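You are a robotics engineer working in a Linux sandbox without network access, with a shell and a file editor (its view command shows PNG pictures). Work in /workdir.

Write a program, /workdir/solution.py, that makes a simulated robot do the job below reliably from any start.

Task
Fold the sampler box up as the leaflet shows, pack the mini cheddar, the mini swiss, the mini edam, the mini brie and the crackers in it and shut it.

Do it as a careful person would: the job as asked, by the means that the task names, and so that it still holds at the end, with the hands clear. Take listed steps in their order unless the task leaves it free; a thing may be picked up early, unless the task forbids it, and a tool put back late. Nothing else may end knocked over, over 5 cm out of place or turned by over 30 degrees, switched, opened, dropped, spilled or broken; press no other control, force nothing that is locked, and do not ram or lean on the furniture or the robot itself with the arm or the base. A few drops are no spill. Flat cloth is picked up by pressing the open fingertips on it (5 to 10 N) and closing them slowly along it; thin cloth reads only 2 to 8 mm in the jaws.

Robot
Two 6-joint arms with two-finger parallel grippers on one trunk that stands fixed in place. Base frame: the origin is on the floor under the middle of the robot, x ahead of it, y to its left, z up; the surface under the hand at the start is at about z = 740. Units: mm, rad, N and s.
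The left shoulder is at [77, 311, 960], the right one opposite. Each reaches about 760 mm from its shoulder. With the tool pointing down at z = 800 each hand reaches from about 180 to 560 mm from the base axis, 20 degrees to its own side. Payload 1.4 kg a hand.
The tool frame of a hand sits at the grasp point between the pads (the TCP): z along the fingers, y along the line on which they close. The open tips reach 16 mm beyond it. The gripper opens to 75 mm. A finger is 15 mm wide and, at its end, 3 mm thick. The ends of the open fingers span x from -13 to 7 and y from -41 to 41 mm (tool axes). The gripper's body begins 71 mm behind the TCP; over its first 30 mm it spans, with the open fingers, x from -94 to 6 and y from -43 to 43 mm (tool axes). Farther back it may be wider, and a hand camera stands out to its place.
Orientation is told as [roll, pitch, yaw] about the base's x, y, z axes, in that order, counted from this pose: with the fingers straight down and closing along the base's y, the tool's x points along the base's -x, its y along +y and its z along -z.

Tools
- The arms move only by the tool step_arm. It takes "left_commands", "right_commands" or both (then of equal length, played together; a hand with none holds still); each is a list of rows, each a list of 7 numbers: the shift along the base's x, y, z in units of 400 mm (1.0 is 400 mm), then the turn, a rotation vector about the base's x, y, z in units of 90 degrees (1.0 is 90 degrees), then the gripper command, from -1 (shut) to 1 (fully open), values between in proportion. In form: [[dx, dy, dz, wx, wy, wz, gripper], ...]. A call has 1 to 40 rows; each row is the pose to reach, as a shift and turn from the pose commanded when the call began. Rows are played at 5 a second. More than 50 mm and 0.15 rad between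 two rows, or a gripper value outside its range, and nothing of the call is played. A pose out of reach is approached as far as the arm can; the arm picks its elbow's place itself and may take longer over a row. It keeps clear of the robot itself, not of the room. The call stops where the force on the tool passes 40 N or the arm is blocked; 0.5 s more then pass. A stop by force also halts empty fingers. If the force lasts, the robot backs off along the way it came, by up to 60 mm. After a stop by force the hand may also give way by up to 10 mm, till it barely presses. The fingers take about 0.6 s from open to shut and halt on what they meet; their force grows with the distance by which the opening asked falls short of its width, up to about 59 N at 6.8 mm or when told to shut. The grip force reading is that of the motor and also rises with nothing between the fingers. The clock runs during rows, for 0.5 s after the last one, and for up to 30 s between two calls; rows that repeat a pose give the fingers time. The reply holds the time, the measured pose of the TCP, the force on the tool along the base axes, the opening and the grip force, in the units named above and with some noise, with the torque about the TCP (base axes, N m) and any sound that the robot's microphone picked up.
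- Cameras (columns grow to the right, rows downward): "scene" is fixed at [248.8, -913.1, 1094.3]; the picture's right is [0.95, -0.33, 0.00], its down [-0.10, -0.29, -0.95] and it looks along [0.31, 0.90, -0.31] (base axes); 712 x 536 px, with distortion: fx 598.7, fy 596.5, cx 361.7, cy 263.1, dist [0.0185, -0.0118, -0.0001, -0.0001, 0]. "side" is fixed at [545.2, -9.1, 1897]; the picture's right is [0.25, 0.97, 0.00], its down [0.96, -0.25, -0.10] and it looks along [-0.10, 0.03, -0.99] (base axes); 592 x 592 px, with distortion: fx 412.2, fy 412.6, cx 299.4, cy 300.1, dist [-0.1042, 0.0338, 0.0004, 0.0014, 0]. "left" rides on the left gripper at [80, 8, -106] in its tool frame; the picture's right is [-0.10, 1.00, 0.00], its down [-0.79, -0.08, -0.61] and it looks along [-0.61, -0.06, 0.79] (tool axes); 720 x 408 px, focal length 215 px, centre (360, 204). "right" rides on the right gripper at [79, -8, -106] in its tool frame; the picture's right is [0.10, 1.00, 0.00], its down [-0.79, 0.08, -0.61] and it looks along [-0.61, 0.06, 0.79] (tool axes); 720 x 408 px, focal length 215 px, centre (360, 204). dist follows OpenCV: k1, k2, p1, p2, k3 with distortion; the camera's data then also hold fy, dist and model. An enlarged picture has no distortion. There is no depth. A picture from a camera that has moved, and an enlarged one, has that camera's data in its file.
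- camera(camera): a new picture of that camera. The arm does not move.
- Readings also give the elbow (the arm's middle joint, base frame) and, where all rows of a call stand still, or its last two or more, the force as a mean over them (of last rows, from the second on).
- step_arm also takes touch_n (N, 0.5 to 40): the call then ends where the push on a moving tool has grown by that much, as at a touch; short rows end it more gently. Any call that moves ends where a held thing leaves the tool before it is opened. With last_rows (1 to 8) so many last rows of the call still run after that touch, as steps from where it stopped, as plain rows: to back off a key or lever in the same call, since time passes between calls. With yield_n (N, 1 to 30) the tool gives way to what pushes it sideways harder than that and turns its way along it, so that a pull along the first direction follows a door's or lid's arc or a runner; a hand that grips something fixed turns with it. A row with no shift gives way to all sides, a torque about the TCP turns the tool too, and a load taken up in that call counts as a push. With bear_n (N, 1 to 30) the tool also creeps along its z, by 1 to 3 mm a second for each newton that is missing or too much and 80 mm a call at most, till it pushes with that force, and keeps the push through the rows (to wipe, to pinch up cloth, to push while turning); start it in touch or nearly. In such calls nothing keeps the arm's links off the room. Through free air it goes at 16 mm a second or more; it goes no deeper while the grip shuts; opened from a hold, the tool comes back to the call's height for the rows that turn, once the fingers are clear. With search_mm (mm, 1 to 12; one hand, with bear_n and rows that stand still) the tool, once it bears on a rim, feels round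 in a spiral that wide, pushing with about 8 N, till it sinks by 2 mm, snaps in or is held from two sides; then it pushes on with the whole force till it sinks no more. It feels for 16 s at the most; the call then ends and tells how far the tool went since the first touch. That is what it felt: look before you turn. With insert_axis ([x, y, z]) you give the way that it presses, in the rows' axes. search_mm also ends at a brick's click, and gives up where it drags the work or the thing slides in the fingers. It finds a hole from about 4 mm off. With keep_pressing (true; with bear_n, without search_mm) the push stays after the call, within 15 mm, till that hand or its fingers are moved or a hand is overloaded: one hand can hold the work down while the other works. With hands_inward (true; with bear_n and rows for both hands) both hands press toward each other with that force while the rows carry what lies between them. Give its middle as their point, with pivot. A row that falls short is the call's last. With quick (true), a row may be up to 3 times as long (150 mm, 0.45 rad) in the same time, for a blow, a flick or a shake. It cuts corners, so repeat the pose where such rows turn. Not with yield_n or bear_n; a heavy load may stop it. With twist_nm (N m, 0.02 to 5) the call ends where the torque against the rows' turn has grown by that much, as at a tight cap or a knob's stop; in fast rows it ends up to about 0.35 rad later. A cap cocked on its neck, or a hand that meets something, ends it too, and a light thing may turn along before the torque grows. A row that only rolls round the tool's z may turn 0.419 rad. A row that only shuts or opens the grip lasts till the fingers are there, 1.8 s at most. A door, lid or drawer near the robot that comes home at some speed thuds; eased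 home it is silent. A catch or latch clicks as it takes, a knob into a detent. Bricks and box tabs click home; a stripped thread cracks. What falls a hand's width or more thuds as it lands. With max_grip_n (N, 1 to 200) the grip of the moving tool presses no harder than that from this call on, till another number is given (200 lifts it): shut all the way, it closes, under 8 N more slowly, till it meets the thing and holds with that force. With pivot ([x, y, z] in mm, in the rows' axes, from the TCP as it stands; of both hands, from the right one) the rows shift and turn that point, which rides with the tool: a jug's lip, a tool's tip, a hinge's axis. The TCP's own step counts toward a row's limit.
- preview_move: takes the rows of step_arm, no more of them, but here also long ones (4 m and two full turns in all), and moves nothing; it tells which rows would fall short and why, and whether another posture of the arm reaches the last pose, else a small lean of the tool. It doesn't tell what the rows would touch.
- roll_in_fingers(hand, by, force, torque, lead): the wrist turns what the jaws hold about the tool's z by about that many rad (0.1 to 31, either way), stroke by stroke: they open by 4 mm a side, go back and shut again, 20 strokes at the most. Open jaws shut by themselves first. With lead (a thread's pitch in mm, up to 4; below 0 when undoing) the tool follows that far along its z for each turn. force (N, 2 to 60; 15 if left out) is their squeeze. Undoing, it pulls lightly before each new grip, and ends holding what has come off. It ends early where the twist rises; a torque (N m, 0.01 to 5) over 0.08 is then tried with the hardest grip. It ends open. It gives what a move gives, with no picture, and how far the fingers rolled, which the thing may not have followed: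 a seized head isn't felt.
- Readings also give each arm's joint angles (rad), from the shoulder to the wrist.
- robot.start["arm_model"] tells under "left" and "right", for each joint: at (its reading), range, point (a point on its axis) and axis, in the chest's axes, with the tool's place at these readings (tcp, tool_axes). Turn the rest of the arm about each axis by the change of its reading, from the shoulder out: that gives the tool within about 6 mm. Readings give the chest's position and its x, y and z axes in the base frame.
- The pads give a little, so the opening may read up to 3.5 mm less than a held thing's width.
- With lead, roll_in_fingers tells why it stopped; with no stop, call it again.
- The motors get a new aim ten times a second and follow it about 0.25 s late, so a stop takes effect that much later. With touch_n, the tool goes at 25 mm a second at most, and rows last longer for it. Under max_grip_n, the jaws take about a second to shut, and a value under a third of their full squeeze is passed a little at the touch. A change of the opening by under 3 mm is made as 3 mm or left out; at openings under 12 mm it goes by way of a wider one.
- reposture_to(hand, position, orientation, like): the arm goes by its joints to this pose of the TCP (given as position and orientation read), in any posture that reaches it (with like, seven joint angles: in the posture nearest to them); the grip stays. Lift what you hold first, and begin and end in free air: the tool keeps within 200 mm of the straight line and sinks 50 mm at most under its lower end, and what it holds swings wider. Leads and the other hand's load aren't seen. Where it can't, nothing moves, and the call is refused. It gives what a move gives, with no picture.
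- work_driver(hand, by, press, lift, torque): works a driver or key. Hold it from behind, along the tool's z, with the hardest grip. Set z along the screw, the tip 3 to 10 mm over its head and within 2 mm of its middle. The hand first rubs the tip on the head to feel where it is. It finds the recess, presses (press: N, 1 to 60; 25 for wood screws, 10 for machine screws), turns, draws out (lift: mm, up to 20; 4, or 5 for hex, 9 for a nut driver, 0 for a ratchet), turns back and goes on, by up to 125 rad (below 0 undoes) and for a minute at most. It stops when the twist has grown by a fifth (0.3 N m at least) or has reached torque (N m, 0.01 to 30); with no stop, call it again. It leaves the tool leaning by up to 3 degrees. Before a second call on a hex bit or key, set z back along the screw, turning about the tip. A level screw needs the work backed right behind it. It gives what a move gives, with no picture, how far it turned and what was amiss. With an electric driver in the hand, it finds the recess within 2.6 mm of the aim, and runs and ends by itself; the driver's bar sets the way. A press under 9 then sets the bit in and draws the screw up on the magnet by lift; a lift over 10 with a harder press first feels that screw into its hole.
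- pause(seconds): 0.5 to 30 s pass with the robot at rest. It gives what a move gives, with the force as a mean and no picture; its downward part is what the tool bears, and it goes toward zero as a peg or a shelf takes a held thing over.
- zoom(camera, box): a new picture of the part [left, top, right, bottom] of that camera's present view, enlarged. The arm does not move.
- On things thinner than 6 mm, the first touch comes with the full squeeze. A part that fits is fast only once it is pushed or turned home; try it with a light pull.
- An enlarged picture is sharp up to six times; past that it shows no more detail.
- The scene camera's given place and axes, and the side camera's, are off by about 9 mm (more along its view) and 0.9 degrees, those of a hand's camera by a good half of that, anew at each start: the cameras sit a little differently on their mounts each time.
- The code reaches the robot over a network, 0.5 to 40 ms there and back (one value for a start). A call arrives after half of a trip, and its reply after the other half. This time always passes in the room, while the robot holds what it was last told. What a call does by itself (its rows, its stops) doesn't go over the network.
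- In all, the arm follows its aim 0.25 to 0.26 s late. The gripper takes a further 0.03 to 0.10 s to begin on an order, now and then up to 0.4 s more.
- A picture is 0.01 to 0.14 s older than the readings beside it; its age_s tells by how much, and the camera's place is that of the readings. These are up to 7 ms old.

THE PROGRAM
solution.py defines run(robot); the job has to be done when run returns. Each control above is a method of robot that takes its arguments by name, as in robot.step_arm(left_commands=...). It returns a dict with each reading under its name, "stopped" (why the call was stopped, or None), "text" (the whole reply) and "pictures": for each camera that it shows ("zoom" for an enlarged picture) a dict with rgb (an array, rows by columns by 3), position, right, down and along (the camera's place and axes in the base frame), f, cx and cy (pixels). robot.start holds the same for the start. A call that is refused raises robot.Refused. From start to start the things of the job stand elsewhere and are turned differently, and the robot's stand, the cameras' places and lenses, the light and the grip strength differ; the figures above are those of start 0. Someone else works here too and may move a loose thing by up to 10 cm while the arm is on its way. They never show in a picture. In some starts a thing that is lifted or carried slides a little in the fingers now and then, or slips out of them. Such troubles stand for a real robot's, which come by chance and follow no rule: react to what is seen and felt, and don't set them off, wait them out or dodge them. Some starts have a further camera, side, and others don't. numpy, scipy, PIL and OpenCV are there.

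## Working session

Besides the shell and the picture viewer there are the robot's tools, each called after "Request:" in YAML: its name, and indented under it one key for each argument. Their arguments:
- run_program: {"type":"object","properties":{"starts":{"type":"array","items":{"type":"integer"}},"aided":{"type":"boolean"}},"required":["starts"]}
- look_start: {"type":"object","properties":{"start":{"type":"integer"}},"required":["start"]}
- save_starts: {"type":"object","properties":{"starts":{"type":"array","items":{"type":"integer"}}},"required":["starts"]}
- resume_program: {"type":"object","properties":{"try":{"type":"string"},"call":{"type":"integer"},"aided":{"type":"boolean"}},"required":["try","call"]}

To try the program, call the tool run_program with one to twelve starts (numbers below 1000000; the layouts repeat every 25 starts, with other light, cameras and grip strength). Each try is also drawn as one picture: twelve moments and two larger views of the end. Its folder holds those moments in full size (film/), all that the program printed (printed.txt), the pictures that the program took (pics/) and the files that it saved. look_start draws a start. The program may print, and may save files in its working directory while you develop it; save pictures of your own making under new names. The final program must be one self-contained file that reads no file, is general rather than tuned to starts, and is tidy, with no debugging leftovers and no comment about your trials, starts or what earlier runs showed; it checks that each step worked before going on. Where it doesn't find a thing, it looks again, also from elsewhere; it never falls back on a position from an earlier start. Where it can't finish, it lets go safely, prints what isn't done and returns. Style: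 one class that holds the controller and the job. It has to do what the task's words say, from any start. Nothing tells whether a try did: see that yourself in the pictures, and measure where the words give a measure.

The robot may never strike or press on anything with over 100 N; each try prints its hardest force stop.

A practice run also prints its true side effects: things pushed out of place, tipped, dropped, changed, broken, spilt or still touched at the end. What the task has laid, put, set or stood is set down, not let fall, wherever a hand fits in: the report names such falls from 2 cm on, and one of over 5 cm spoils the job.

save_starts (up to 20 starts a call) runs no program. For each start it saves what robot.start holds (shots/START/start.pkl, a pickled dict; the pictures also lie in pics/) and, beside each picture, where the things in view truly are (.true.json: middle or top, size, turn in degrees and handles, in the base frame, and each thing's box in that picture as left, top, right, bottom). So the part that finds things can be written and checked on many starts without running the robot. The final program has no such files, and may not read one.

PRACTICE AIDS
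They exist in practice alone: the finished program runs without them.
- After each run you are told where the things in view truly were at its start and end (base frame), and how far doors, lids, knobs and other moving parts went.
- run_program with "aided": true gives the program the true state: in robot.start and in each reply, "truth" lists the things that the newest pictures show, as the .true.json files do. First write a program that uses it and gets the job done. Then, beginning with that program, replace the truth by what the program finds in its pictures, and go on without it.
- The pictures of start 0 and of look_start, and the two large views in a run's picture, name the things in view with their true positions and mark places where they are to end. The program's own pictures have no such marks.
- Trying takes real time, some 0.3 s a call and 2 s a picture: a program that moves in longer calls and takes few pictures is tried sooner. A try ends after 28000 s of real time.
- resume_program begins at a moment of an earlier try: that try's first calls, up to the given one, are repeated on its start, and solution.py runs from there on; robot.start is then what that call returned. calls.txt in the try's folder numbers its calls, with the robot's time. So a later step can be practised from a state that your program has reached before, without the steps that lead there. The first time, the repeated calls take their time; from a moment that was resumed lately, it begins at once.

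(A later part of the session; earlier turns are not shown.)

View /workdir/runs/105_start253/film.png

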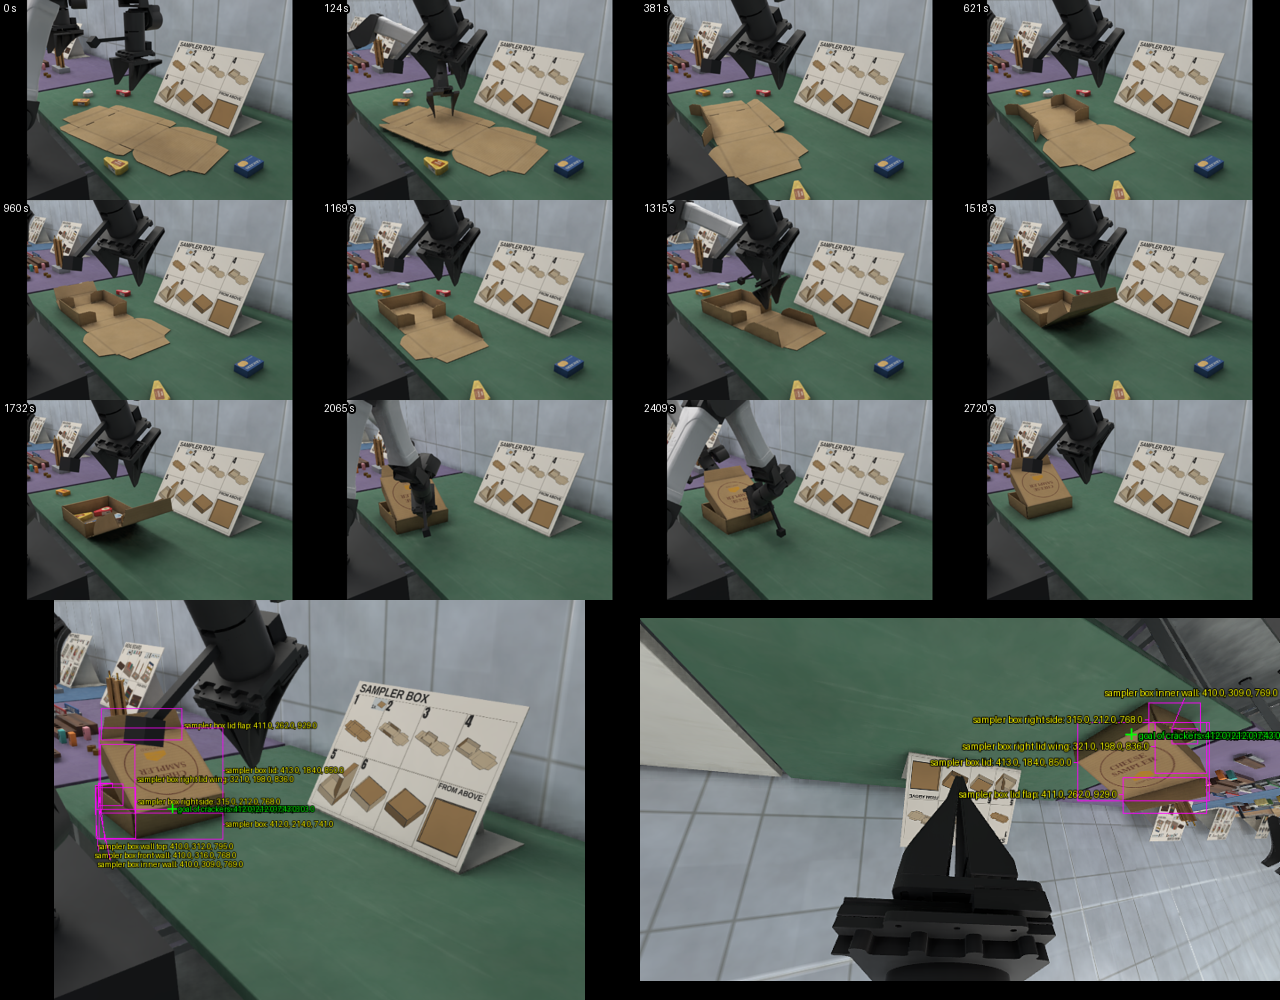

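```bash
cd /workdir; cat src/strokes.py
```

```text
from planner import *

# Panels that begin flat on the table: their length, and the stretch of their crease where the fingers fit.
FLAT_FOLDS = {"side": (53.3, (-80, 80)), "wing": (45.0, (220, 312)), "flap": (44.5, (-65, 65)), "inner": (51.3, (-22, 22))}
CREASE_MOMENT = 265.0
LIFT_TOP = 48.0
CREASED = 105.0
# Rolling the front wall: its angle, the inner wall's angle to it, the finger's reach along that, the push inward and down.
# At the end the tabs scrape along the floor, so the fingers go down to them.
ROLLING = [(0, 0, 30, 0, 0), (48, 76, 30, 3, 2), (60, 82, 30, 3, 2), (72, 80, 30, 4, 1), (82, 75, 31, 5, 1), (90, 72, 33, 6, 1),
           (90, 85, 35, 4, 3), (90, 100, 37, 2, 5), (90, 112, 38, 2, 5), (90, 125, 40, 2, 6), (90, 137, 44, 3, 7), (90, 147, 49, 3, 7),
           (90, 155, 53, 3, 5), (90, 164, 51, 3, 0), (90, 172, 49, 3, -2)]
FLIPS, PITCHES = spread((1, -1)), (-15, 0, 15, 30)


class Strokes(Planner):
    # ---- strokes on the box

    def crease(self, name, along=0.0):
        """A point on a crease, the way out along the unfolded panel and the way that the panel folds."""
        panel = PANELS[name]
        R, t = self.frames()[panel.parent]
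        return t + apply(R, panel.point + np.abs(panel.axis) * along), R @ panel.out, R[:, 2]

    def edge_key(self, name, edge, angles, R, gap, touch, force, depth, clear=0.0, step=6.0, slope=0.0):
        """The finger, reaching depth past a point on a panel's edge, pushes on its outer face."""
        axes, origin = self.frames(**angles)[name]
        normal, radial = axes[..., 2], axes @ PANELS[name].out
        across, corner = np.cross(radial, normal), origin + apply(axes, edge - UP * CARD / 2)
        down = apply(turn(across * rad(-slope)), unit(R[..., 2] - across * dot(R[..., 2], across)))
        by_tip = dot(down, normal) > 0
        down, facing = np.where(by_tip, -radial, down), np.where(by_tip, normal, np.cross(down, across))
        slant = np.maximum(np.arccos(np.clip(dot(facing, normal), -1, 1)) - rad(25), 0)
        return key(corner + depth * down - clear * facing, R, gap, force * (normal - np.tan(slant) * radial), step, touch, angles)

    def pin_options(self, h, panel, spots, blocks, force=24.0):
        """The open fingers hold a panel down on the table."""
        def family(spot, heading, pitch):
            R, point = hand_axes(AHEAD, pitch=pitch, skew=heading), self.spot(panel, spot[:, :1], spot[:, 1:], 2.5)
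            on = key(point, R, 65, touch=(low_corner(pitch), 0))
            return [raised(on, 65), raised(on, 6), raised(on, -1, step=4), key(point, R, 65, -force * UP, touch=(low_corner(pitch), 0))]

        spots = {spot: cost for spot, cost in spots.items() if self.spot(panel, *spot)[0] > self.table[0][0] + 40}
        choices = {"spot": spots, "heading": spread(range(0, 360, 24)), "pitch": spread(PITCHES, 0.008)}
        flat = [name for name, (axes, _) in self.frames().items() if name in ("base", "lid", "back", "front", "top") and axes[2, 2] > 0.99]
        return self.options(h, family, choices, flat, blocks=self.obstacles() + blocks, keep=200, need=7)

    def pinned(self, strokes, panel, spots, cost=None):
        """The best stroke of either hand, with the other hand holding a panel down."""
        plans = []
        for h in HANDS:
            options = strokes(h)
            plans.append(self.best_pair(options, options and self.pin_options(OTHER[h], panel, spots, self.swept(options[0].keys)), cost))
        return best_plan(plans)

    def lift_options(self, h, name):
        """One fingertip holds the card down by a crease, the other nips the panel's edge and lifts it, twice."""
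        length, stretch = FLAT_FOLDS[name.strip("+-")]
        (_, out, up), inside, wide = self.crease(name), 12.0, length + 22

        def reach(angle):
            outward, upward = inside + length * cos(angle) + 0.5 * sin(angle), length * sin(angle) - 0.5 * cos(angle) - 2.5
            return outward * out + upward * up, np.degrees(np.arctan2(upward, outward))

        def family(along, flip, pitch):
            inner = self.crease(name, along)[0] - inside * out + 2.5 * up

            def pose(angle, lift, force, outer_force, gap=None, since=0, **more):
                span, slope = reach(angle)
                R = hand_axes(out, reach(since)[1] - reach(0)[1] - slope + 2 * (outer_force > 0), pitch, flip)
                return key(inner + lift * up, R, gap or norm(span), -(force + outer_force) * up, touch=(low_corner(pitch), -flip),
                           angles={name: angle}, couple=np.cross(span, -outer_force * up), **more)

            def nip(since, angles):
                return ([pose(0, 0, 22, 5, wide), pose(0, 0, 22, 5, opening=0)]
                        + [pose(a, 0, 28, -ramp(a, since, since + 15) * CREASE_MOMENT / length, since=since, opening=0) for a in angles]
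                        + [pose(angles[-1] / 2, 0, 15, 0, since=since, opening=0), pose(angles[-1] / 2, 0, 4, 0, wide, since)])

            return ([pose(0, 65, 0, 0, wide), pose(0, 6, 0, 0, wide, step=10), pose(0, -2, 0, 0, wide, step=3)]
                    + nip(0, (1.5, 3, 5, 7, 9, 12, 15, 18, 22)) + nip(6, np.r_[8, 10, 13, 17, np.linspace(22, LIFT_TOP, 5)])
                    + [pose(LIFT_TOP / 2, 65, 0, 0, wide, 6, step=18)])

        def cost(along):
            """The inner finger needs the table under it, and the outer one must not catch on the table's edge."""
            hinge, edge = self.crease(name, along)[0][0], self.table[0][0]
            caught = hinge + (length + 18) * out[0] < edge < hinge + length * out[0] + 6
            return 0.001 * abs(along) + 2.5 * caught + 5 * (hinge - inside * out[0] < edge + 8)

        choices = {"along": {along: cost(along) for along in np.linspace(*stretch, 5)}, "flip": FLIPS, "pitch": spread(PITCHES, 0.03)}
        return self.options(h, family, choices, (name, PANELS[name].parent, "front"))

    def plan_lift(self, name):
        return self.plan_alone(lambda h: self.lift_options(h, name))

    def fold_options(self, h, name, top):
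        """A pad under a lifted edge pushes the panel over to top degrees and eases it back."""
        length, stretch = FLAT_FOLDS[name.strip("+-")]
        panel, start, out = PANELS[name], self.angles[name], self.outward(name)

        def need(angle):
            """The force that the crease takes, and more where a side's ears meet the floor."""
            return 5.2 * ramp(angle, start, max(start + 12, 2.2 * start - 25)) + (name in SIDES) * (0.8 * (angle > 60) + 0.45 * max(angle - 131, 0))

        def family(along, flip, skew, lean, pitch):
            edge = panel.point + np.abs(panel.axis) * along + length * panel.out
            depth = np.clip((length * sin(start) - 2) / cos(lean), 4, 10)

            def pose(angle, force, **more):
                R = hand_axes(out, lean + (np.clip(lean, 0, 12) - lean) * ramp(angle, 60, 130), pitch, flip, skew)
                return self.edge_key(name, edge, {name: angle}, R, 75 - 33 * ramp(angle, 45, 90), (low_corner(pitch), flip), force,
                                     depth + (10 - depth) * ramp(angle + lean, 75, 100), **more)

            near = raised(pose(start, 0, clear=9), 9 * sin(lean), out * (2 + depth * sin(np.maximum(lean, 0))), 10)
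            away = raised(pose(rest_angle(top) + 4, 0, clear=3), 12, step=8)
            angles = np.maximum.accumulate([start + 6, start + 14, 40, 55, 70, *np.linspace(90, top, 6)])
            return ([raised(near, 65), near, pose(start, 0, step=4)] + [pose(angle, need(angle)) for angle in angles]
                    + [pose(0.85 * top, 2, step=10), pose(0.7 * top, 0.5, step=10), away, raised(away, 40)])

        choices = {"along": spread(np.linspace(*stretch, 5), 0.001), "flip": FLIPS, "skew": spread((-15, 0, 15), 0.06),
                   "lean": spread((-5, 5, 15, 28), 0.03, 28), "pitch": spread(PITCHES, 0.012)}
        return self.options(h, family, choices, (name,))

    def plan_fold(self, name, top):
        panel = PANELS[name]
        middle, along = ACROSS * 251 * (panel.parent == "lid"), np.abs(panel.axis)
        spots = {tuple((middle + a * panel.out + b * along)[:2]): 0.002 * (10 - a) for a in (-55, -20, 10) for b in (-70, -35, 0, 35, 70)}
        return self.pinned(lambda h: self.fold_options(h, name, top), panel.parent, spots,
                           lambda stroke, pin: ((stroke.pick["along"] - along[:2] @ pin.pick["spot"]) / 90) ** 2)

    def ear_options(self, h, name, top):
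        """One finger sweeps an ear inward; the other, outside the wall, pinches it on to top degrees."""
        side = PANELS[name].parent
        sx, sy, out = PANELS[side].out[0], PANELS[name].out[1], self.outward(side)
        rest, first = self.angles[side], self.angles[name]

        def family(lean, pitch, flip, skew):
            R = hand_axes(out, lean, pitch, flip, skew)
            corner = np.where(dot(R[..., 0], self.outward(name)) < 0, 5, np.minimum(0.4 * pitch - 18, -5))

            def pose(angle, wall, clear, force=0.0, step=6.0):
                angles = {name: angle, side: wall}
                point = self.spot(name, sx * (120 + 9 * ramp(angle, 10, 80)), sy * (148 - 16 * ramp(angle, 25, 95)), -CARD / 2 - clear, **angles)
                return key(point, R, 20 + 38 * ramp(angle, 0, 90), force * self.frames(**angles)[name][0][:, 2], step, (corner, -flip), angles)

            def pinch(angle, gap, **more):
                angles = {name: angle, side: 90 - lean}
                point = self.spot(side, sx * 129, sy * (98.2 - 34 * abs(cos(angle))), -CARD / 2, **angles)
                return key(point, R, gap, touch=(corner, flip), angles=angles, **more)

            near, away = pose(first, rest, 24, step=9), raised(pinch(120, 75), 0, 20 * out)
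            sweep = np.maximum((first / 2 + 5, 15, 30, 45, 60, 80, 100, 120), first)
            return ([raised(near, 50), near, pose(first, rest, 9)]
                    + [pose(angle, min(rest + 3, 88), np.interp(angle, [0, 90, 120], [9, 4, 0]), 1.2, 7) for angle in sweep]
                    + [pinch(125, 36), pinch(top, 2 * CARD + 34 * sin(top), opening=0), pinch(120, 40), away, raised(away, 50)])

        choices = {"lean": spread((-10, 0, 10, 20), 0.02, 15), "pitch": spread(PITCHES, 0.015), "flip": FLIPS, "skew": spread((-15, 0, 15), 0.04)}
        return self.options(h, family, choices, (name, side), leeway=9)

    def plan_ear(self, name, top):
        spots = {(x, PANELS[name].out[1] * y): 0.4 * ((y - 120) / 90) ** 2 for x in (-50, 0, 50) for y in (-20, 20, 60, 115)}
        return self.pinned(lambda h: self.ear_options(h, name, top), "base", spots)

    def raise_options(self, h):
        """The back of the shut fingers, under the inner wall's lifted edge, pushes the front wall up."""
        out, start = self.outward("front"), self.angles
        depth = np.clip(self.spot("inner", 0, -212.6, -CARD / 2)[2] - TABLE - 5, 3, 10)

        def family(along, flip, lean, pitch):
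            def pose(front, bend, force, clear=0, step=10):
                angles = {"front": max(front, start["front"]), "top": start["top"] + bend, "inner": start["inner"] + bend}
                return self.edge_key("inner", vec(along, -214, 0), angles, hand_axes(out, lean, pitch, flip), 0, (low_corner(pitch), -flip),
                                     force, depth + (21 - depth) * ramp(front, 5, 40), clear + 3, step, slope=-17)

            near, away = pose(0, 0, 0, clear=9), pose(32, 5, 0, clear=14)
            return ([raised(near, 65), near, pose(0, 0, 0, step=4)]
                    + [pose(front, min(front / 2, 7), 3 * ramp(front, 0, 10), step=8) for front in (5, 12, 25, 40, 60, 82)]
                    + [pose(55, 7, 0), away, raised(away, 45, 30 * out)])

        choices = {"along": spread((-50, -15, 15, 50), 0.004), "flip": FLIPS, "lean": spread((28, 35), 0.03, 35), "pitch": spread(PITCHES, 0.02)}
        return self.options(h, family, choices, pressed=ROLLED)

    def crease_options(self, h):
        """The pads clamp the inner wall together with the narrow top, so that the top's own crease has to give."""
        out, start = self.outward("front"), self.angles
        first = 90 - sum(start[name] for name in ROLLED)

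        def family(along, flip, pitch):
            def pose(front, lean, gap, back=0.0, force=0.0, **more):
                R, angles = hand_axes(out, lean, pitch, flip), {"front": front, "top": 90 - lean - front, "inner": 0}
                axes, origin = self.frames(front=front)["front"]
                return key(origin + apply(axes, vec(along, -154.7, 0)) + back * (cos(lean) * UP + sin(lean) * out), R, gap, -force * axes[:, 2],
                           touch=(low_corner(pitch) / 2, 0), angles=angles, couple=force * 50 * np.cross(out, UP), **more)

            front, rest = start["front"], 90 - 28 - rest_angle(CREASED)
            bends = [pose(front + u * (20 - front), first + u * (70 - CREASED - first), CARD, force=6 * (u > 0), opening=0) for u in np.linspace(0, 1, 6)]
            return ([pose(front, first, 44, 90), pose(front, first, 44, 25, step=12), pose(front, first, 24), *bends, pose(28, rest, CARD, opening=0),
                     pose(28, rest, 40, 6), pose(28, rest, 40, 85, step=15)])

        choices = {"along": spread((-40, -15, 15, 40), 0.002), "flip": FLIPS, "pitch": spread((-15, 0, 15), 0.04)}
        return self.options(h, family, choices, pressed=ROLLED)

    def astride_key(self, along, flip, pitch, height, gap=3 * CARD, force=0.0, **more):
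        return key(self.spot("base", along, -98.3, height), hand_axes(self.outward("front"), 0, pitch, flip), gap, -force * UP,
                   touch=(low_corner(pitch), 0), angles=dict.fromkeys(ROLLED, 90), **more)

    def roll_options(self, h):
        """One fingertip leads the inner wall, and rolls it over the ears once the other has stood the front wall up; both pinch it home."""
        out, start = self.outward("front"), self.angles

        def family(along, flip, lean, pitch):
            def pose(front, over, reach, inward=0.0, down=0.0, clear=0.0, **more):
                front, over = max(front, start["front"]), max(over, start["top"] + start["inner"])
                angles = {"front": front, "top": min(0.7 * over, 80), "inner": over - min(0.7 * over, 80)}
                point = self.spot("inner", along, -161.3 - reach, -CARD / 2 - clear - 3 * max(cos(front + over - 60), 0), **angles)
                span = self.spot("front", along, -143, -CARD / 2 - clear, **angles) - point
                tilt = np.clip(np.degrees(np.arctan2(-span[..., 2:], dot(span, out))), 0, lean)
                gap = np.maximum(dot(span, out) / cos(tilt), -span[..., 2:] / np.maximum(sin(tilt), 0.01))
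                return key(point, hand_axes(out, tilt, pitch, flip), np.minimum(gap, 72), -inward * out - down * UP,
                           touch=(low_corner(pitch), -flip), angles=angles, **more)

            near, astride = pose(0, 0, 30, clear=12, step=10), partial(self.astride_key, along, flip, pitch)
            return ([raised(near, 50, 30 * out), near] + [pose(*row) for row in ROLLING]
                    + [astride(height, force=force, opening=0) for height, force in ((8, 0), (5, 12), (8, 0))]
                    + [astride(10, 36), astride(80, 36, step=15)])

        choices = {"along": spread((-50, -25, 0, 25, 50), 0.002), "flip": FLIPS, "lean": spread((35, 40, 45), 0.05, 45), "pitch": spread(PITCHES, 0.02)}
        return self.options(h, family, choices, ("base",), (*ROLLED, *EARS[:2]))

    def seat_options(self, h):
        """The pads, shut lightly on the rolled wall, slide down it and drag its tabs into their slots."""
        def family(along, flip, pitch):
            astride = partial(self.astride_key, along, flip, pitch)
            return ([astride(110, 36), astride(65, 36, step=15), astride(22, 36, step=10)]
                    + [astride(22, opening=0), astride(6, force=27, opening=0, step=1.2), astride(8, opening=0)]
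                    + [astride(10, 36), astride(80, 36, step=15)])

        choices = {"along": spread((-45, 0, 45), 0.003), "flip": FLIPS, "pitch": spread(PITCHES, 0.02)}
        return self.options(h, family, choices, ("base",), (*ROLLED, *EARS[:2]))

    def press_options(self, h):
        """The fingertips, set across the rolled wall's top, press its tabs home."""
        def family(along, flip, skew):
            point, R = self.spot("base", along, -95.0, 56), hand_axes(self.outward("side+"), flip=flip, skew=skew)
            on = key(point, R, 20, step=4)
            return [raised(on, 55), raised(on, 8), *(key(point, R, 20, -force * UP) for force in (4, 11, 18, 25, 31)), on, raised(on, 55)]

        choices = {"along": {-40: 0.0, 0: 0.4, 40: 0.0}, "flip": FLIPS, "skew": spread((-12, 0, 12), 0.03)}
        return self.options(h, family, choices, pressed=(*ROLLED, *EARS[:2]))

    def plan_alone(self, strokes):
        return best_alone(stroke for h in HANDS for stroke in strokes(h))

    def plan_front(self, strokes):
        spots = {(x, y): 0.004 * y for x in (-55, -25, 0, 25, 55) for y in (20, 40, 60)}
        return self.pinned(strokes, "base", spots, lambda stroke, pin: 0.5 * ((stroke.pick["along"] - pin.pick["spot"][0]) / 60) ** 2)

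    def prop_options(self, h, wing):
        """A light grip on a wing bends the back wall up, with the lid; the wing turns between the pads."""
        out, hinge = self.outward(wing), frame_at(self.place)[0][:, 0]

        def family(flip, pitch, along):
            def pose(back, gap=3, **more):
                angles = {"back": back, "lid": min(back / 2, 8)}
                R = turn(hinge * rad(pitch * back / 60)) @ hand_axes(out, 90 - self.angles[wing], 0, flip)
                return key(self.spot(wing, PANELS[wing].out[0] * 117, along, **angles) + R[..., 2] * 4, R, gap, angles=angles, step=14, **more)

            first = max(self.angles["back"], 0)
            near, rest = pose(first, 36), pose(12, 36)
            return ([raised(near, 80), raised(near, 35), near] + [pose(max(back, first), opening=0) for back in (0, 10, 25, 42, 60, 35, 12)]
                    + [rest, raised(rest, 50)])

        return self.options(h, family, {"flip": FLIPS, "pitch": spread((0, 15, 30), 0.005), "along": spread((240, 270, 300), 0.002, 300)}, pressed=WINGS)

    def plan_prop(self):
        spots = {(x, y): -0.002 * y for x in (-50, 0, 50) for y in (-55, -30, 0)}
        return self.pinned(lambda h: [stroke for wing in WINGS for stroke in self.prop_options(h, wing)], "base", spots)

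    def swing_options(self, h, top, release):
        """A pad under the lid's end swings the back wall upright and the lid on to top degrees."""
        out, back, lid = self.outward("back"), self.angles["back"], self.angles["lid"]
        upright, top = min(lid + 12, max(top, lid)), max(top, lid)

        def family(along, flip, skew, lean, pitch):
            R = hand_axes(out, lean, pitch, flip, skew)

            def pose(back, lid, clear=0.0):
                return self.edge_key("lid", vec(along, 349, 0), {"back": back, "lid": lid}, R, 75, (low_corner(pitch), flip), 0,
                                     15 + 10 * ramp(back, 15, 40), clear, 14)

            near, away = pose(back, lid, 15), pose(34, rest_angle(top) - 3, 25)
            return ([raised(near, 50, 40 * out), near] + [pose(back + u * (91 - back), lid + u * (upright - lid)) for u in np.linspace(0, 1, 6)]
                    + [pose(91, angle) for angle in np.linspace(upright, top, 7)[1:]]
                    + release * [pose(70, (top + rest_angle(top)) / 2), away, raised(away, 30, 20 * out)])

        choices = {"along": spread((-62, -30, 0, 30, 62), 0.002), "flip": FLIPS, "skew": spread((-20, 0, 20), 0.02),
                   "lean": spread((35, 45, 55), 0.01, 45), "pitch": spread((-20, 0, 20, 40), 0.01)}
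        return self.options(h, family, choices, ("lid", "flap"))

    def plan_swing(self):
        spots = {(x, y): -0.002 * y for x in (-50, 0, 50) for y in (-70, -50)}
        return self.pinned(lambda h: self.swing_options(h, 13, True), "base", spots)

    def tuck_options(self, h, start):
        """One fingertip takes over the half-shut lid; the other folds the flap in and holds it till the front wall does."""
        out, rest = self.outward("front"), self.angles["flap"]

        def family(along, flip, pitch, slant):
            def on_lid(lid, flap, behind, slant, gap=75, clear=0.0, push=0.0, step=6.0):
                angles = {"back": 90, "lid": lid, "flap": flap}
                return key(self.spot("lid", along, 347.5 - behind, -CARD / 2 - clear, **angles), hand_axes(out, slant + lid - 90, pitch, flip),
                           gap, push, step, (low_corner(pitch), -flip), angles)

            def on_flap(lid, flap, reach, force, clear):
                angles = {"back": 90, "lid": lid, "flap": flap}
                gap = np.minimum((reach * sin(flap) + CARD / 2 + clear) / sin(slant), 75)
                return key(self.spot("flap", along, 347.5 + reach, -CARD / 2, **angles), hand_axes(out, slant + lid - 90, pitch, flip), gap,
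                           force * self.frames(**angles)["flap"][0][:, 2], 5, (low_corner(pitch), flip), angles)

            near, home = on_lid(start, rest, 20, 60, clear=12), on_lid(91, 90, 40, 2)
            return [raised(near, 45, 15 * out), near, on_lid(62, rest, 20, 56, step=4),
                    on_lid(63, rest, 20, 22), on_flap(63, rest, 31, 0, 0), on_flap(64, (rest + 106) / 2, 30, 2, 2), on_flap(66, 106, 30, 3, 3),
                    on_flap(73, 106, 30, 3, 2), on_lid(81, 101, 54, 22, 55, push=-2 * (out + UP)), on_lid(86, 95, 54, 6, 59, push=-3 * UP),
                    on_lid(87, 93, 44, 3, push=-3 * UP), on_lid(91, 90, 40, 2, push=-7 * UP), home, raised(home, 55)]

        choices = {"along": spread((-50, -25, 0, 25, 50), 0.003), "flip": FLIPS, "slant": spread((36, 45), 0.02, 36),
                   "pitch": spread((-30, *PITCHES), 0.01)}
        return self.options(h, family, choices, ("lid", "flap"), ROLLED)

    def brace_options(self, h, wall, along, start=90, lid=60):
        """The shut fingers stand against the front or back wall, once they have pushed it upright."""
        out = self.outward(wall)

        def family(tilt, spin, skew):
            def pose(angle, clear=0.0, push=0.0, step=4):
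                angles = {"back": angle, "lid": lid}
                point = self.spot(wall, along, PANELS[wall].out[1] * 143, -CARD / 2 - 3, **angles) + clear * out
                return key(point, hand_axes(out, tilt, skew=skew) @ turn(UP * rad(spin)), 0, push, step, angles=angles)

            near, away = pose(start, 22 - start / 11, step=12), pose(90, 14, step=12)
            rise = [pose(start + u * (90 - start), push=-u * (start < 90) * (5 * out + 3 * UP)) for u in np.linspace(0, 1, 4)]
            return [raised(near, 55, 35 * out), near, *rise, away, raised(away, 55, 35 * out)]

        choices = {"tilt": spread((28, 38, 48, 58), 0.01, 38), "spin": spread(range(0, 360, 45)), "skew": spread((-25, 0, 25), 0.01)}
        return self.options(h, family, choices, (wall, "lid"), (*SIDES, *EARS, "top", "inner"))

    def plan_shut(self):
        """A lid that has been bent before would come down on the back ears; then the back wall is pushed upright, not the lid."""
        rear, back, lid = "right" if self.outward("back")[1] < 0 else "left", self.angles["back"], self.angles["lid"]
        closers = self.swing_options(rear, 58, False) if lid < 20 else self.brace_options(rear, "back", 0, back, lid)
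        takeover = self.best_pair(self.tuck_options(OTHER[rear], 58 if lid < 20 else lid), closers, during=slice(3), held=-1 if lid < 20 else -3)
        if not takeover.strokes:
            return takeover
        tuck, closer = takeover.strokes
        pairs = [self.best_pair([stroke], self.brace_options(OTHER[stroke.hand], wall, stroke.pick.get("along", 0)), held=-3)
                 for stroke, wall in ((closer, "front"), (tuck, "back"))]
        return changed(min(takeover, *pairs, key=lambda pair: pair.score), strokes=[*pairs[0].strokes, *pairs[1].strokes])

    def shift_options(self, h, wall, places):
        """The fingers take an upright wall and slide the box through places."""
        panel, thickness = PANELS[wall], 9 if wall == "front" else CARD

        def family(along, flip, pitch):
            def astride(place, gap, **more):
                there = self.supposing(place=place)
                R, t = there.frames()[wall]
                point = t + apply(R, panel.point + np.abs(panel.axis) * along + 33 * panel.out + UP * (thickness - CARD) / 2)
                return key(point, hand_axes(there.outward(wall), 90 - self.angles[wall], pitch, flip), gap, **more)

            first, last = astride(places[0], 40, step=12), astride(places[-1], 40)
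            return ([raised(first, 60), raised(first, 30), first] + [astride(place, thickness, opening=0, step=10) for place in places]
                    + [last, raised(last, 60)])

        choices = {"along": spread((-40, 0, 40), 0.005, 0 if wall == "front" else 40), "flip": FLIPS, "pitch": spread(PITCHES, 0.01)}
        return self.options(h, family, choices, pressed=PANELS)

    def standing_walls(self):
        return ["front"] if self.latched else [side for side in SIDES if self.angles[side] > 65]

    def plan_shift(self, places):
        return best_alone(stroke for h in HANDS for wall in self.standing_walls() for stroke in self.shift_options(h, wall, places))

    def supposing(self, **fields):
        """A copy of the present knowledge with something changed, to plan with."""
        other = copy(self)
        vars(other).update(fields)
        return other

    # ---- strokes on the goods

    def grasp_options(self, h, name, places, grips=None, keep=40):
        """The open hand comes down on an item at one of the places; in the box it has less room to spare."""
        item, inside = self.items[name], any(map(self.is_inside, places))
        floor, height, spare, margin = (CARD, 75, 8, -3) if inside else (0, 60, 24, 1)
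        if grips is None:
            grips = {grip: 0.015 * abs(grip[1]) for grip in product(FLIPS, (-30, -15, 0, 12, 23, 33, 41, 48), item.skews)}

        def family(place, grip):
            (axes, origin), (flip, pitch, skew) = frame_at(place), grip.T[..., None]
            R, corner = hand_axes(axes[..., 1], 0, pitch, flip, skew), low_corner(pitch)
            point = origin + apply(axes, vec(item.grip, -0.1 * skew, floor + 5)) + R[..., 0] * (corner + 2) + R[..., 2] * LEVEL * 7 / cos(pitch)
            down = key(point, R, item.width + spare, step=10, touch=(corner, 0))
            return [raised(down, height), raised(down, item.height + 6, step=14), down]

        return self.options(h, family, {"place": places, "grip": grips}, ("base",), blocks=self.obstacles(name, margin), keep=keep)

    def graspable(self, h, name, places, grips=None):
        return {tuple(o.pick["place"]) for o in self.grasp_options(h, name, places, grips, keep=1000) if o.margin > 1}

    def plan_move(self, name, places):
        """The best grasp and set-down, by either hand, that bring an item to one of the places ({place: cost})."""
        plans = []
        for h in HANDS:
            picks = {tuple(o.pick["grip"]): o for o in self.grasp_options(h, name, {tuple(self.items[name].place): 0})}
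            for put in self.grasp_options(h, name, places, {grip: o.cost - merit(min(o.margin, 1)) for grip, o in picks.items()}):
                pick = picks[tuple(put.pick["grip"])]
                plans.append(plan_of([pick, put], min(pick.margin, put.margin), pick.cost + places[tuple(put.pick["place"])]))
        return best_plan(plans)

    def fetch_options(self, h, name, goals):
        """The fingertips on an item's top slide it to one of the goals ({place: cost}); the hand leans only the way that they close."""
        item = self.items[name]
        axes, origin = frame_at(item.place)
        top = origin + axes[:, 0] * item.grip / 3 + UP * item.height
        inward = unit((self.arms[h].points[0] - top) * LEVEL)

        def family(goal, hand):
            R, way = hand_axes(inward, hand[:, :1]) @ turn(UP * rad(hand[:, 1:])), frame_at(goal)[1] - origin
            near, last = key(top + 10 * UP, R, 0, step=12), key(top + way, R, 0)
            slide = [key(top + way * u, R, 0, 2 * (u > 0) * unit(way) - 5 * UP, 9) for u in np.linspace(0, 1, 4)]
            return [raised(near, 45, 15 * inward), near, key(top, R, 0, step=4), *slide, last, raised(last, 50)]

        hands = {(tilt, spin): 0.02 * abs(tilt - 12) for tilt in (0, 12, 25, 35, 45, 55, 62, 69) for spin in range(0, 360, 45)
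                 if tilt * abs(sin(spin)) < 19}
        return self.options(h, family, {"goal": goals, "hand": hands}, blocks=self.obstacles(name))
```

```bash
cd /workdir; cat dev/mv.py; cat dev/sh.py; grep -h -A1 "shut the lid" runs/105_start26*/log.txt runs/105_start27*/log.txt runs/104*/log.txt | cut -c1-260
```

```text
import sys; sys.path.insert(0,'/workdir/dev')
from lab import *
run,h,a,b=sys.argv[1],sys.argv[2],int(sys.argv[3]),int(sys.argv[4])
d=sorted(glob.glob(f'/workdir/runs/{run}*'),key=len)[0]
c=offline(sorted(glob.glob(d+'/state*.pkl'),key=os.path.getmtime)[-1])
for m in records(d+'/moves.pkl'):
    if a<=m['n']<=b:
        A,o=frame_at(m['place']); x=m[h]; arm=c.arms[h]; q=x['q']+arm.offset+FLEX_PER_NM*gravity_torque(arm,x['q'])
        p,R=x['pose'] if 'pose' in x else forward(arm,q)[:2]; tips=[(p+R@[0,s*x['gap']/2,15]-o)@A for s in (1,-1)]
        i=lambda v:','.join('%.0f'%u for u in v); print(m['n'],*map(i,tips),'z',i(100*R[:,2]@A),'F',i(x['F']@A),'push',i(x['push'][:3]@A),'trim',i(10*np.degrees(x['trim'])),'gap %.0f'%x['gap'])
"""Both hands' fingertips in the box frame; only rows where the hand's command changed."""
from lab import *
run,a,b=sys.argv[1],int(sys.argv[2]),int(sys.argv[3]); last={}
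for m in records(f'/workdir/runs/{run}/moves.pkl'):
    if a<=m['n']<=b:
        A,o=frame_at(m['place']); out=[]
        for h in HANDS:
            x=m[h]; p,R=x['pose']; tips=[(p+R@[0,s*x['gap']/2,15]-o)@A for s in ((1,-1) if x['gap']>5 else (0,))]
            i=lambda v:','.join('%.0f'%u for u in v)
            if h not in last or norm(tips[0]-last[h][0])>1.5 or norm(x['F']-last[h][1])>3:
                out+=[h[0].upper(),*map(i,tips),'F',i(x['F']@A)]+(['push',i(x['push'][:3]@A)] if x['push'].any() else []); last[h]=(tips[0],x['F'])
        if out: print(m['n'],*out)
@2314 t=1839 shut the lid 3.5 r1.4 alo=62,fli=-1,ske=0,lea=45,pit=20 | l3.2 til=38,spi=315,ske=0 | l1.2 alo=-50,fli=1,sla=36,pit=0 | r4.6 til=38,spi=180,ske=0
   -> back=89 lid=90 flap=62 s+=90 be+=82 w+=80 be-=82 w-=64 TRUE flap=88 TRUE be+=90 TRUE w+=94 TRUE be-=90
--
@2328 t=1942 shut the lid 2.7 r2.0 alo=-62,fli=-1,ske=0,lea=55,pit=20 | l5.1 til=48,spi=315,ske=0 | l0.9 alo=25,fli=1,sla=36,pit=30 | r3.9 til=38,spi=180,ske=0
   -> (392,53,176) off [-9.  34.1 -4.2] back=89 lid=93 flap=68 be+=78 w+=83 be-=78 w-=92 TRUE flap=84 TRUE be+=90
--
@2292 t=1815 shut the lid 3.2 r2.0 alo=-62,fli=-1,ske=0,lea=55,pit=20 | l4.6 til=38,spi=315,ske=0 | l1.4 alo=50,fli=1,sla=36,pit=15 | r3.4 til=38,spi=180,ske=0
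   -> back=88 lid=91 flap=59 w+=114 be-=77 w-=108 TRUE flap=87 TRUE be+=90 TRUE w+=94
--
@2680 t=2085 make way to shut the lid 4.8 l2.8 alo=0,fli=1,pit=0
   ->
@2707 t=2107 shut the lid 3.3 r1.3 alo=-62,fli=-1,ske=0,lea=45,pit=0 | l4.6 til=48,spi=0,ske=25 | l1.5 alo=50,fli=1,sla=36,pit=30 | r3.0 til=38,spi=135,ske=0
   -> (403,52,165) off [-4.  29.8 -6. ] back=90 lid=90 flap=90 be+=81 w+=74 s-=89 be-=76 w-=92 TRUE w+=88 [settle 6]
--
@2188 t=1735 shut the lid 3.5 r1.4 alo=62,fli=-1,ske=0,lea=45,pit=20 | l3.2 til=38,spi=315,ske=0 | l1.1 alo=-50,fli=1,sla=36,pit=0 | r4.6 til=38,spi=180,ske=0
   -> back=90 lid=89 flap=70 be+=81 w+=80 be-=81 w-=74 TRUE flap=88 TRUE be+=90 TRUE be-=90
--
@2007 t=1556 shut the lid 2.3 l2.0 alo=62,fli=1,ske=0,lea=55,pit=20 | r4.7 til=48,spi=180,ske=0 | r1.2 alo=-25,fli=-1,sla=36,pit=30 | l4.6 til=38,spi=315,ske=0
   -> back=91 lid=88 flap=72 be+=81 w+=75 be-=83 w-=80 TRUE flap=88 TRUE be-=90 TRUE be+=90
--
@2177 t=1680 make way to shut the lid 4.8 l3.9 alo=0,fli=1,pit=0
   ->
@2212 t=1704 shut the lid 2.5 r2.0 alo=-62,fli=-1,ske=0,lea=55,pit=20 | l4.7 til=48,spi=315,ske=0 | l1.0 alo=50,fli=1,sla=36,pit=30 | r3.8 til=38,spi=180,ske=0
   -> back=94 lid=88 flap=72 be+=82 w+=82 s-=89 w-=66 TRUE flap=88 TRUE be+=90 [settle 6]
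--
@2272 t=1829 shut the lid 3.4 r1.4 alo=62,fli=-1,ske=0,lea=55,pit=20 | l3.2 til=38,spi=315,ske=0 | l1.2 alo=-50,fli=1,sla=36,pit=0 | r4.6 til=38,spi=180,ske=0
   -> back=91 lid=87 flap=85 be+=84 be-=82 w-=66 TRUE be+=90 TRUE w+=88 TRUE be-=90
--
@2516 t=2042 make way to shut the lid 4.8 l3.7 alo=0,fli=1,pit=0
   -> (417,16,180) off [-2.5 -3.5 -0.1]
--
@2553 t=2068 shut the lid 3.0 r1.6 alo=62,fli=-1,ske=0,lea=55,pit=20 | l3.1 til=38,spi=0,ske=0 | l0.9 alo=-25,fli=1,sla=36,pit=0 | r4.6 til=38,spi=180,ske=0
   -> back=89 lid=90 flap=84 be+=80 w+=77 be-=80 w-=91 TRUE be+=90 TRUE be-=90
--
@2131 t=1650 make way to shut the lid 4.8 l2.9 alo=0,fli=1,pit=0
   ->
@2171 t=1672 shut the lid 3.5 r1.3 alo=-62,fli=-1,ske=0,lea=45,pit=0 | l2.8 til=38,spi=315,ske=0 | l2.1 alo=50,fli=1,sla=36,pit=15 | r2.6 til=38,spi=135,ske=0
   -> back=92 lid=90 flap=70 be+=82 be-=83 w-=64 TRUE flap=89 TRUE be+=90
--
@3062 t=2693 shut the lid 3.2 r1.7 alo=62,fli=-1,ske=0,lea=55,pit=20 | l2.5 til=38,spi=0,ske=0 | l1.7 alo=-25,fli=1,sla=36,pit=0 | r4.6 til=38,spi=180,ske=0
   -> back=90 lid=88 flap=96 be+=80 w+=78 be-=81 w-=68 TRUE flap=87 TRUE be+=90 TRUE be-=90
--
@2417 t=1837 shut the lid 3.2 r2.0 alo=-62,fli=-1,ske=0,lea=55,pit=20 | l5.1 til=48,spi=0,ske=0 | l1.4 alo=50,fli=1,sla=36,pit=15 | r3.3 til=38,spi=180,ske=0
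   -> back=90 lid=89 w+=79 be-=81 w-=68 TRUE flap=88 TRUE be+=90 TRUE be-=90 [settle 5]
--
@2036 t=1540 shut the lid 2.8 r1.7 alo=62,fli=-1,ske=-20,lea=45,pit=0 | l3.5 til=38,spi=315,ske=0 | l1.2 alo=-50,fli=1,sla=36,pit=0 | r4.6 til=38,spi=180,ske=0
   -> (409,53,183) off [10.5 34.   3.6] back=90 lid=84 flap=92 be+=80 w+=120 w-=70 TRUE w+=97 TRUE be+=89 [fix r [-3  2  1]]
@2238 t=1676 shut the lid 4.0 r4.0 til=28,spi=90,ske=0 | l4.1 til=28,spi=0,ske=0 | l2.7 alo=0,fli=1,sla=45,pit=15 | r4.1 til=28,spi=225,ske=0
   -> (406,92,183) off [-2.5 38.8 -0.3] lid=90 flap=53 w+=82 TRUE flap=87 TRUE w+=97 TRUE w-=100
--
@2280 t=1812 shut the lid 2.7 r1.8 alo=-62,fli=-1,ske=-20,lea=55,pit=0 | l4.6 til=38,spi=315,ske=0 | l1.2 alo=25,fli=1,sla=36,pit=30 | r4.0 til=38,spi=180,ske=0
   -> back=88 lid=93 be+=78 w+=82 s-=90 be-=78 w-=70 TRUE flap=86 TRUE be+=90 TRUE be-=90
--
@2356 t=1864 shut the lid 2.8 r2.0 alo=-62,fli=-1,ske=0,lea=55,pit=20 | l5.0 til=48,spi=0,ske=0 | l1.0 alo=25,fli=1,sla=36,pit=30 | r4.1 til=38,spi=180,ske=0
   -> back=89 lid=93 flap=68 be+=81 w+=83 w-=72 TRUE flap=86 TRUE be+=90 [settle 3]
```

```bash
cd /workdir/dev; echo 253; python sh.py 105_start253 2229 2445 | cut -c1-170 | tail -75; 
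```

```text
253
2293 L -62,-159,100 F -0,0,-1 R -67,-86,206 -66,-43,144 F 2,2,1
2295 L 28,-118,173 31,-51,207 F -2,-0,0
2297 L 21,-114,152 21,-48,187 F -1,-1,1
2299 L 23,-107,135 23,-41,170 F 0,0,1
2301 L 19,-107,123 19,-40,158 F 0,-1,0 R -66,-88,206 -65,-45,144 F 2,2,1
2303 L 19,-107,127 18,-40,162 F -1,-1,-1
2305 L 20,-103,126 20,-37,162 F -2,-0,1
2307 L 20,-107,125 19,-40,160 F -0,-0,2
2309 L 20,-104,126 20,-38,161 F 1,-1,1
2311 L 19,-111,116 19,-45,152 F -1,0,3
2313 L 23,-116,107 23,-50,143 F -1,1,2
2315 L 18,-117,105 19,-52,141 F 0,1,2
2317 L 19,-116,105 20,-50,141 F -0,1,1
2319 R -51,-49,232 -50,-6,171 F -3,-1,0
2321 R 39,158,106 39,184,86 F 1,-0,1
2323 R 26,131,73 25,143,64 F -0,-0,1
2325 R 24,117,42 F -0,0,3
2327 R 25,119,44 F -1,-0,1
2329 R 26,120,41 F 2,0,2
2331 R 25,119,42 F -0,0,-2
2335 R 27,107,42 F 1,0,0
2337 R 27,105,43 F 1,1,0
2341 L 19,-123,126 20,-49,141 F 2,-2,0 R 24,106,44 F -0,1,-0
2343 L 22,-125,147 23,-51,137 F 2,-1,-1 R 24,107,43 F -1,-1,0
2345 L 21,-100,129 21,-56,137 F -2,1,0 R 25,105,43 F 0,-1,0
2347 L 23,-97,123 23,-47,131 F -0,-1,2 push 0,1,-1
2349 L 21,-85,117 22,-31,127 F -1,-1,2 push 0,2,-1
2351 L 20,-87,109 21,-33,119 F -0,-5,4 push 0,3,-0 R 25,107,43 F 0,5,0 push -0,-3,0
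2353 L 16,-88,95 16,-35,110 F -1,-3,3 push 0,3,-0
2355 L 15,-89,84 14,-38,102 F -0,-4,3 push -0,3,-0
2357 L 20,-90,74 20,-37,89 F 2,-5,2 push -0,2,-1
2359 L 19,-89,70 19,-36,82 F 2,-4,5 push 0,2,-2 R 25,107,43 F -0,2,-1 push -0,-2,0
2361 L 17,-91,69 18,-34,70 F 2,-1,5 push 0,0,-3
2363 L 18,-115,67 18,-40,69 F -2,5,3 push 0,0,-3
2365 L 17,-113,58 18,-38,66 F 2,2,10 push 0,0,-7
2367 L 31,-120,69 32,-46,71 F -0,0,-1 push 0,0,-5 R 24,107,43 F -0,0,0
2369 L 28,-121,96 29,-47,96 F -1,-0,-2 push 0,0,-4
2371 L 17,-114,126 18,-39,124 F 1,-0,-1 push 0,0,-2
2373 L 16,-117,153 16,-43,148 F -0,-0,-1
2375 L 14,-108,141 13,-45,146 F -1,1,2
2377 L 15,-109,132 14,-50,142 F -3,-0,2
2379 L 17,-107,128 16,-47,137 F 1,-9,6 push -0,1,-1 R 24,107,43 F 0,3,1 push -0,-2,0
2381 L 17,-114,117 15,-52,123 F -1,-12,9 push 0,2,-1 R 23,112,42 F -1,7,3 push -0,-2,0
2383 L 18,-118,112 15,-55,117 F -1,-13,9 push 0,2,-1 R 23,111,43 F 0,10,4 push -0,-3,0
2385 L 18,-121,103 15,-57,108 F 0,-16,10 push -0,3,-1
2387 L 18,-122,100 14,-56,105 F 0,-18,8 push 0,3,-0 R 24,112,42 F -1,14,7 push -0,-3,0
2389 L 16,-127,91 12,-61,98 F 0,-11,4 push -0,3,-0 R 23,112,42 F -0,11,4 push 0,-3,0
2391 L 16,-125,81 12,-59,92 F 0,-13,5 push -0,3,-0
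2393 L 15,-124,74 11,-58,89 F 2,-16,5 push -0,3,-0 R 23,113,42 F -1,14,6 push 0,-3,0
2395 L 14,-129,65 10,-61,76 F 4,-17,3 push -0,2,-1 R 23,113,42 F -1,11,4 push -0,-2,0
2397 L 15,-129,60 11,-59,69 F 2,-17,2 push 0,2,-2
2399 L 18,-135,68 14,-66,61 F -0,-9,3 push 0,0,-3 R 23,111,42 F -1,9,3
2401 L 14,-132,69 12,-57,65 F -4,-2,1 push 0,0,-3 R 24,110,42 F -0,7,3
2403 L 14,-132,61 12,-57,63 F 3,-4,15 push 0,0,-7
2405 L 25,-131,72 24,-56,70 F 0,-0,-1 push 0,0,-5 R 25,102,43 F 0,1,0
2407 L 20,-118,101 20,-43,100 F -0,0,-1 push 0,0,-4 R 24,103,43 F 0,1,0
2409 L 14,-115,129 14,-40,126 F -0,-0,-2 push 0,0,-2 R 23,105,44 F 1,-0,-0
2411 L 16,-114,149 16,-39,144 F -0,-1,-1 R 23,107,44 F 1,0,-0
2413 L 17,-104,136 17,-44,140 F -1,2,0 R 25,104,43 F 1,1,-1
2415 L 17,-93,131 17,-48,138 F -2,2,0 R 24,106,44 F -0,-0,-1
2417 L 18,-84,125 19,-34,134 F -2,-1,1 push 0,1,-1 R 25,104,44 F 0,-0,1 push -0,-2,0
2419 L 20,-79,117 21,-23,128 F -0,-1,2 push 0,2,-1
2421 L 18,-56,109 19,-1,125 F -0,0,1 push 0,3,-0
2423 L 14,-65,99 16,-11,116 F -1,2,1 push -0,3,-0
2425 L 17,-74,89 17,-23,106 F -2,1,1 push -0,3,-0
2427 L 20,-80,79 20,-29,97 F 0,0,2 push -0,3,-0
2429 L 27,-87,66 27,-35,79 F 1,-1,-0 push -0,2,-1
2431 L 24,-88,64 24,-35,75 F 2,-2,4 push 0,2,-2
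2433 L 23,-90,65 24,-30,66 F 2,-0,6 push 0,0,-3 R 23,108,44 F 1,-1,0
2435 L 16,-118,66 17,-43,66 F -1,3,4 push 0,0,-3 R 25,104,44 F -0,1,1
2437 L 18,-115,60 20,-41,62 F 4,3,19 push 0,0,-7 R 24,106,44 F 0,0,0
2439 L 19,-124,113 20,-49,118 F -0,-1,-1
2441 L 23,-125,105 24,-50,109 F 0,-0,-2 R 23,161,103 F 0,1,-0
2443 L 118,-407,277 143,-337,286 F -0,1,-1 R 23,157,98 F 0,-1,-0
2445 L 101,-401,266 125,-331,275 F -1,0,-1 R 140,417,276 F -2,-0,2
```

```bash
cd /workdir/dev; echo 263; python sh.py 105_start263 2292 2445 | cut -c1-170 | tail -38; 
```

```text
263
2338 R -66,-89,207 -66,-47,146 F 3,3,1
2340 L -63,-159,100 F 0,1,-2 R -67,-87,210 -68,-45,149 F 2,2,1
2342 L 54,-118,168 58,-51,201 F -2,1,1
2344 L 47,-113,151 47,-47,185 F 0,-0,1
2346 L 45,-107,134 45,-41,169 F -1,-1,1
2348 L 46,-101,123 46,-36,158 F 1,-0,2
2350 L 45,-107,123 45,-41,157 F 2,-1,-1 R -67,-88,211 -68,-46,149 F 2,3,2
2352 L 46,-104,124 46,-38,159 F 3,-1,-0
2354 L 43,-111,114 43,-46,149 F 0,0,2
2356 L 44,-117,105 44,-51,140 F 0,-0,2
2358 L 45,-115,105 46,-50,141 F 1,0,3
2360 R -53,-50,238 -54,-8,176 F -3,-2,0
2362 R 69,154,102 69,181,81 F -2,-1,-1
2364 R 51,125,65 51,137,55 F -1,0,0
2366 R 50,116,42 F -0,1,1
2368 R 48,121,43 F 0,-1,1
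2370 R 50,120,43 F -0,-0,-0
2372 R 50,108,44 F 2,1,1
2374 R 51,104,45 F 2,1,1
2376 R 48,107,45 F 1,1,1
2378 L 46,-123,123 46,-50,137 F 1,-1,-0 R 49,105,46 F 1,0,0
2380 L 46,-126,145 46,-53,137 F 2,-1,0 R 48,107,45 F -1,0,1
2382 L 44,-105,129 44,-54,138 F -2,2,1 R 51,105,45 F 1,-0,0
2384 L 47,-97,125 47,-47,132 F -1,-2,2 push -0,1,-1 R 50,105,45 F 2,2,-0 push 0,-2,0
2386 L 46,-90,116 46,-35,125 F 1,-3,2 push -0,2,-1
2388 L 45,-87,111 45,-32,122 F -0,-3,2 push 0,2,-1
2390 L 45,-79,106 45,-24,118 F 0,-4,2 push -0,3,-0
2392 L 44,-83,90 44,-29,106 F -3,-1,2 push 0,3,-0 R 50,106,44 F 2,3,0 push -0,-3,0
2394 L 44,-85,81 44,-32,100 F -2,-0,1 push 0,3,-0
2396 L 48,-89,71 47,-35,87 F 2,-4,2 push -0,2,-1
2398 L 47,-91,65 47,-36,76 F 2,-4,2 push 0,2,-2
2400 L 47,-96,61 47,-38,62 F 2,-2,2 push 0,0,-3 R 49,108,43 F 1,-0,0
2402 L 47,-127,59 47,-52,58 F -2,2,-0 push 0,0,-3 R 51,105,44 F 1,-0,1
2404 L 48,-129,49 48,-54,53 F -1,1,7 push 0,0,-7 R 49,106,44 F 1,0,1
2406 L 42,-125,111 42,-50,115 F -0,-0,-1
2408 L 45,-128,105 45,-53,108 F 1,0,-1 R 48,161,105 F 0,-0,-1
2410 L 108,-406,274 132,-335,281 F -2,0,-0 R 48,156,100 F 0,0,-1
2412 L 94,-396,264 116,-325,273 F -0,0,-0 R 146,417,279 F 0,-1,-1
```

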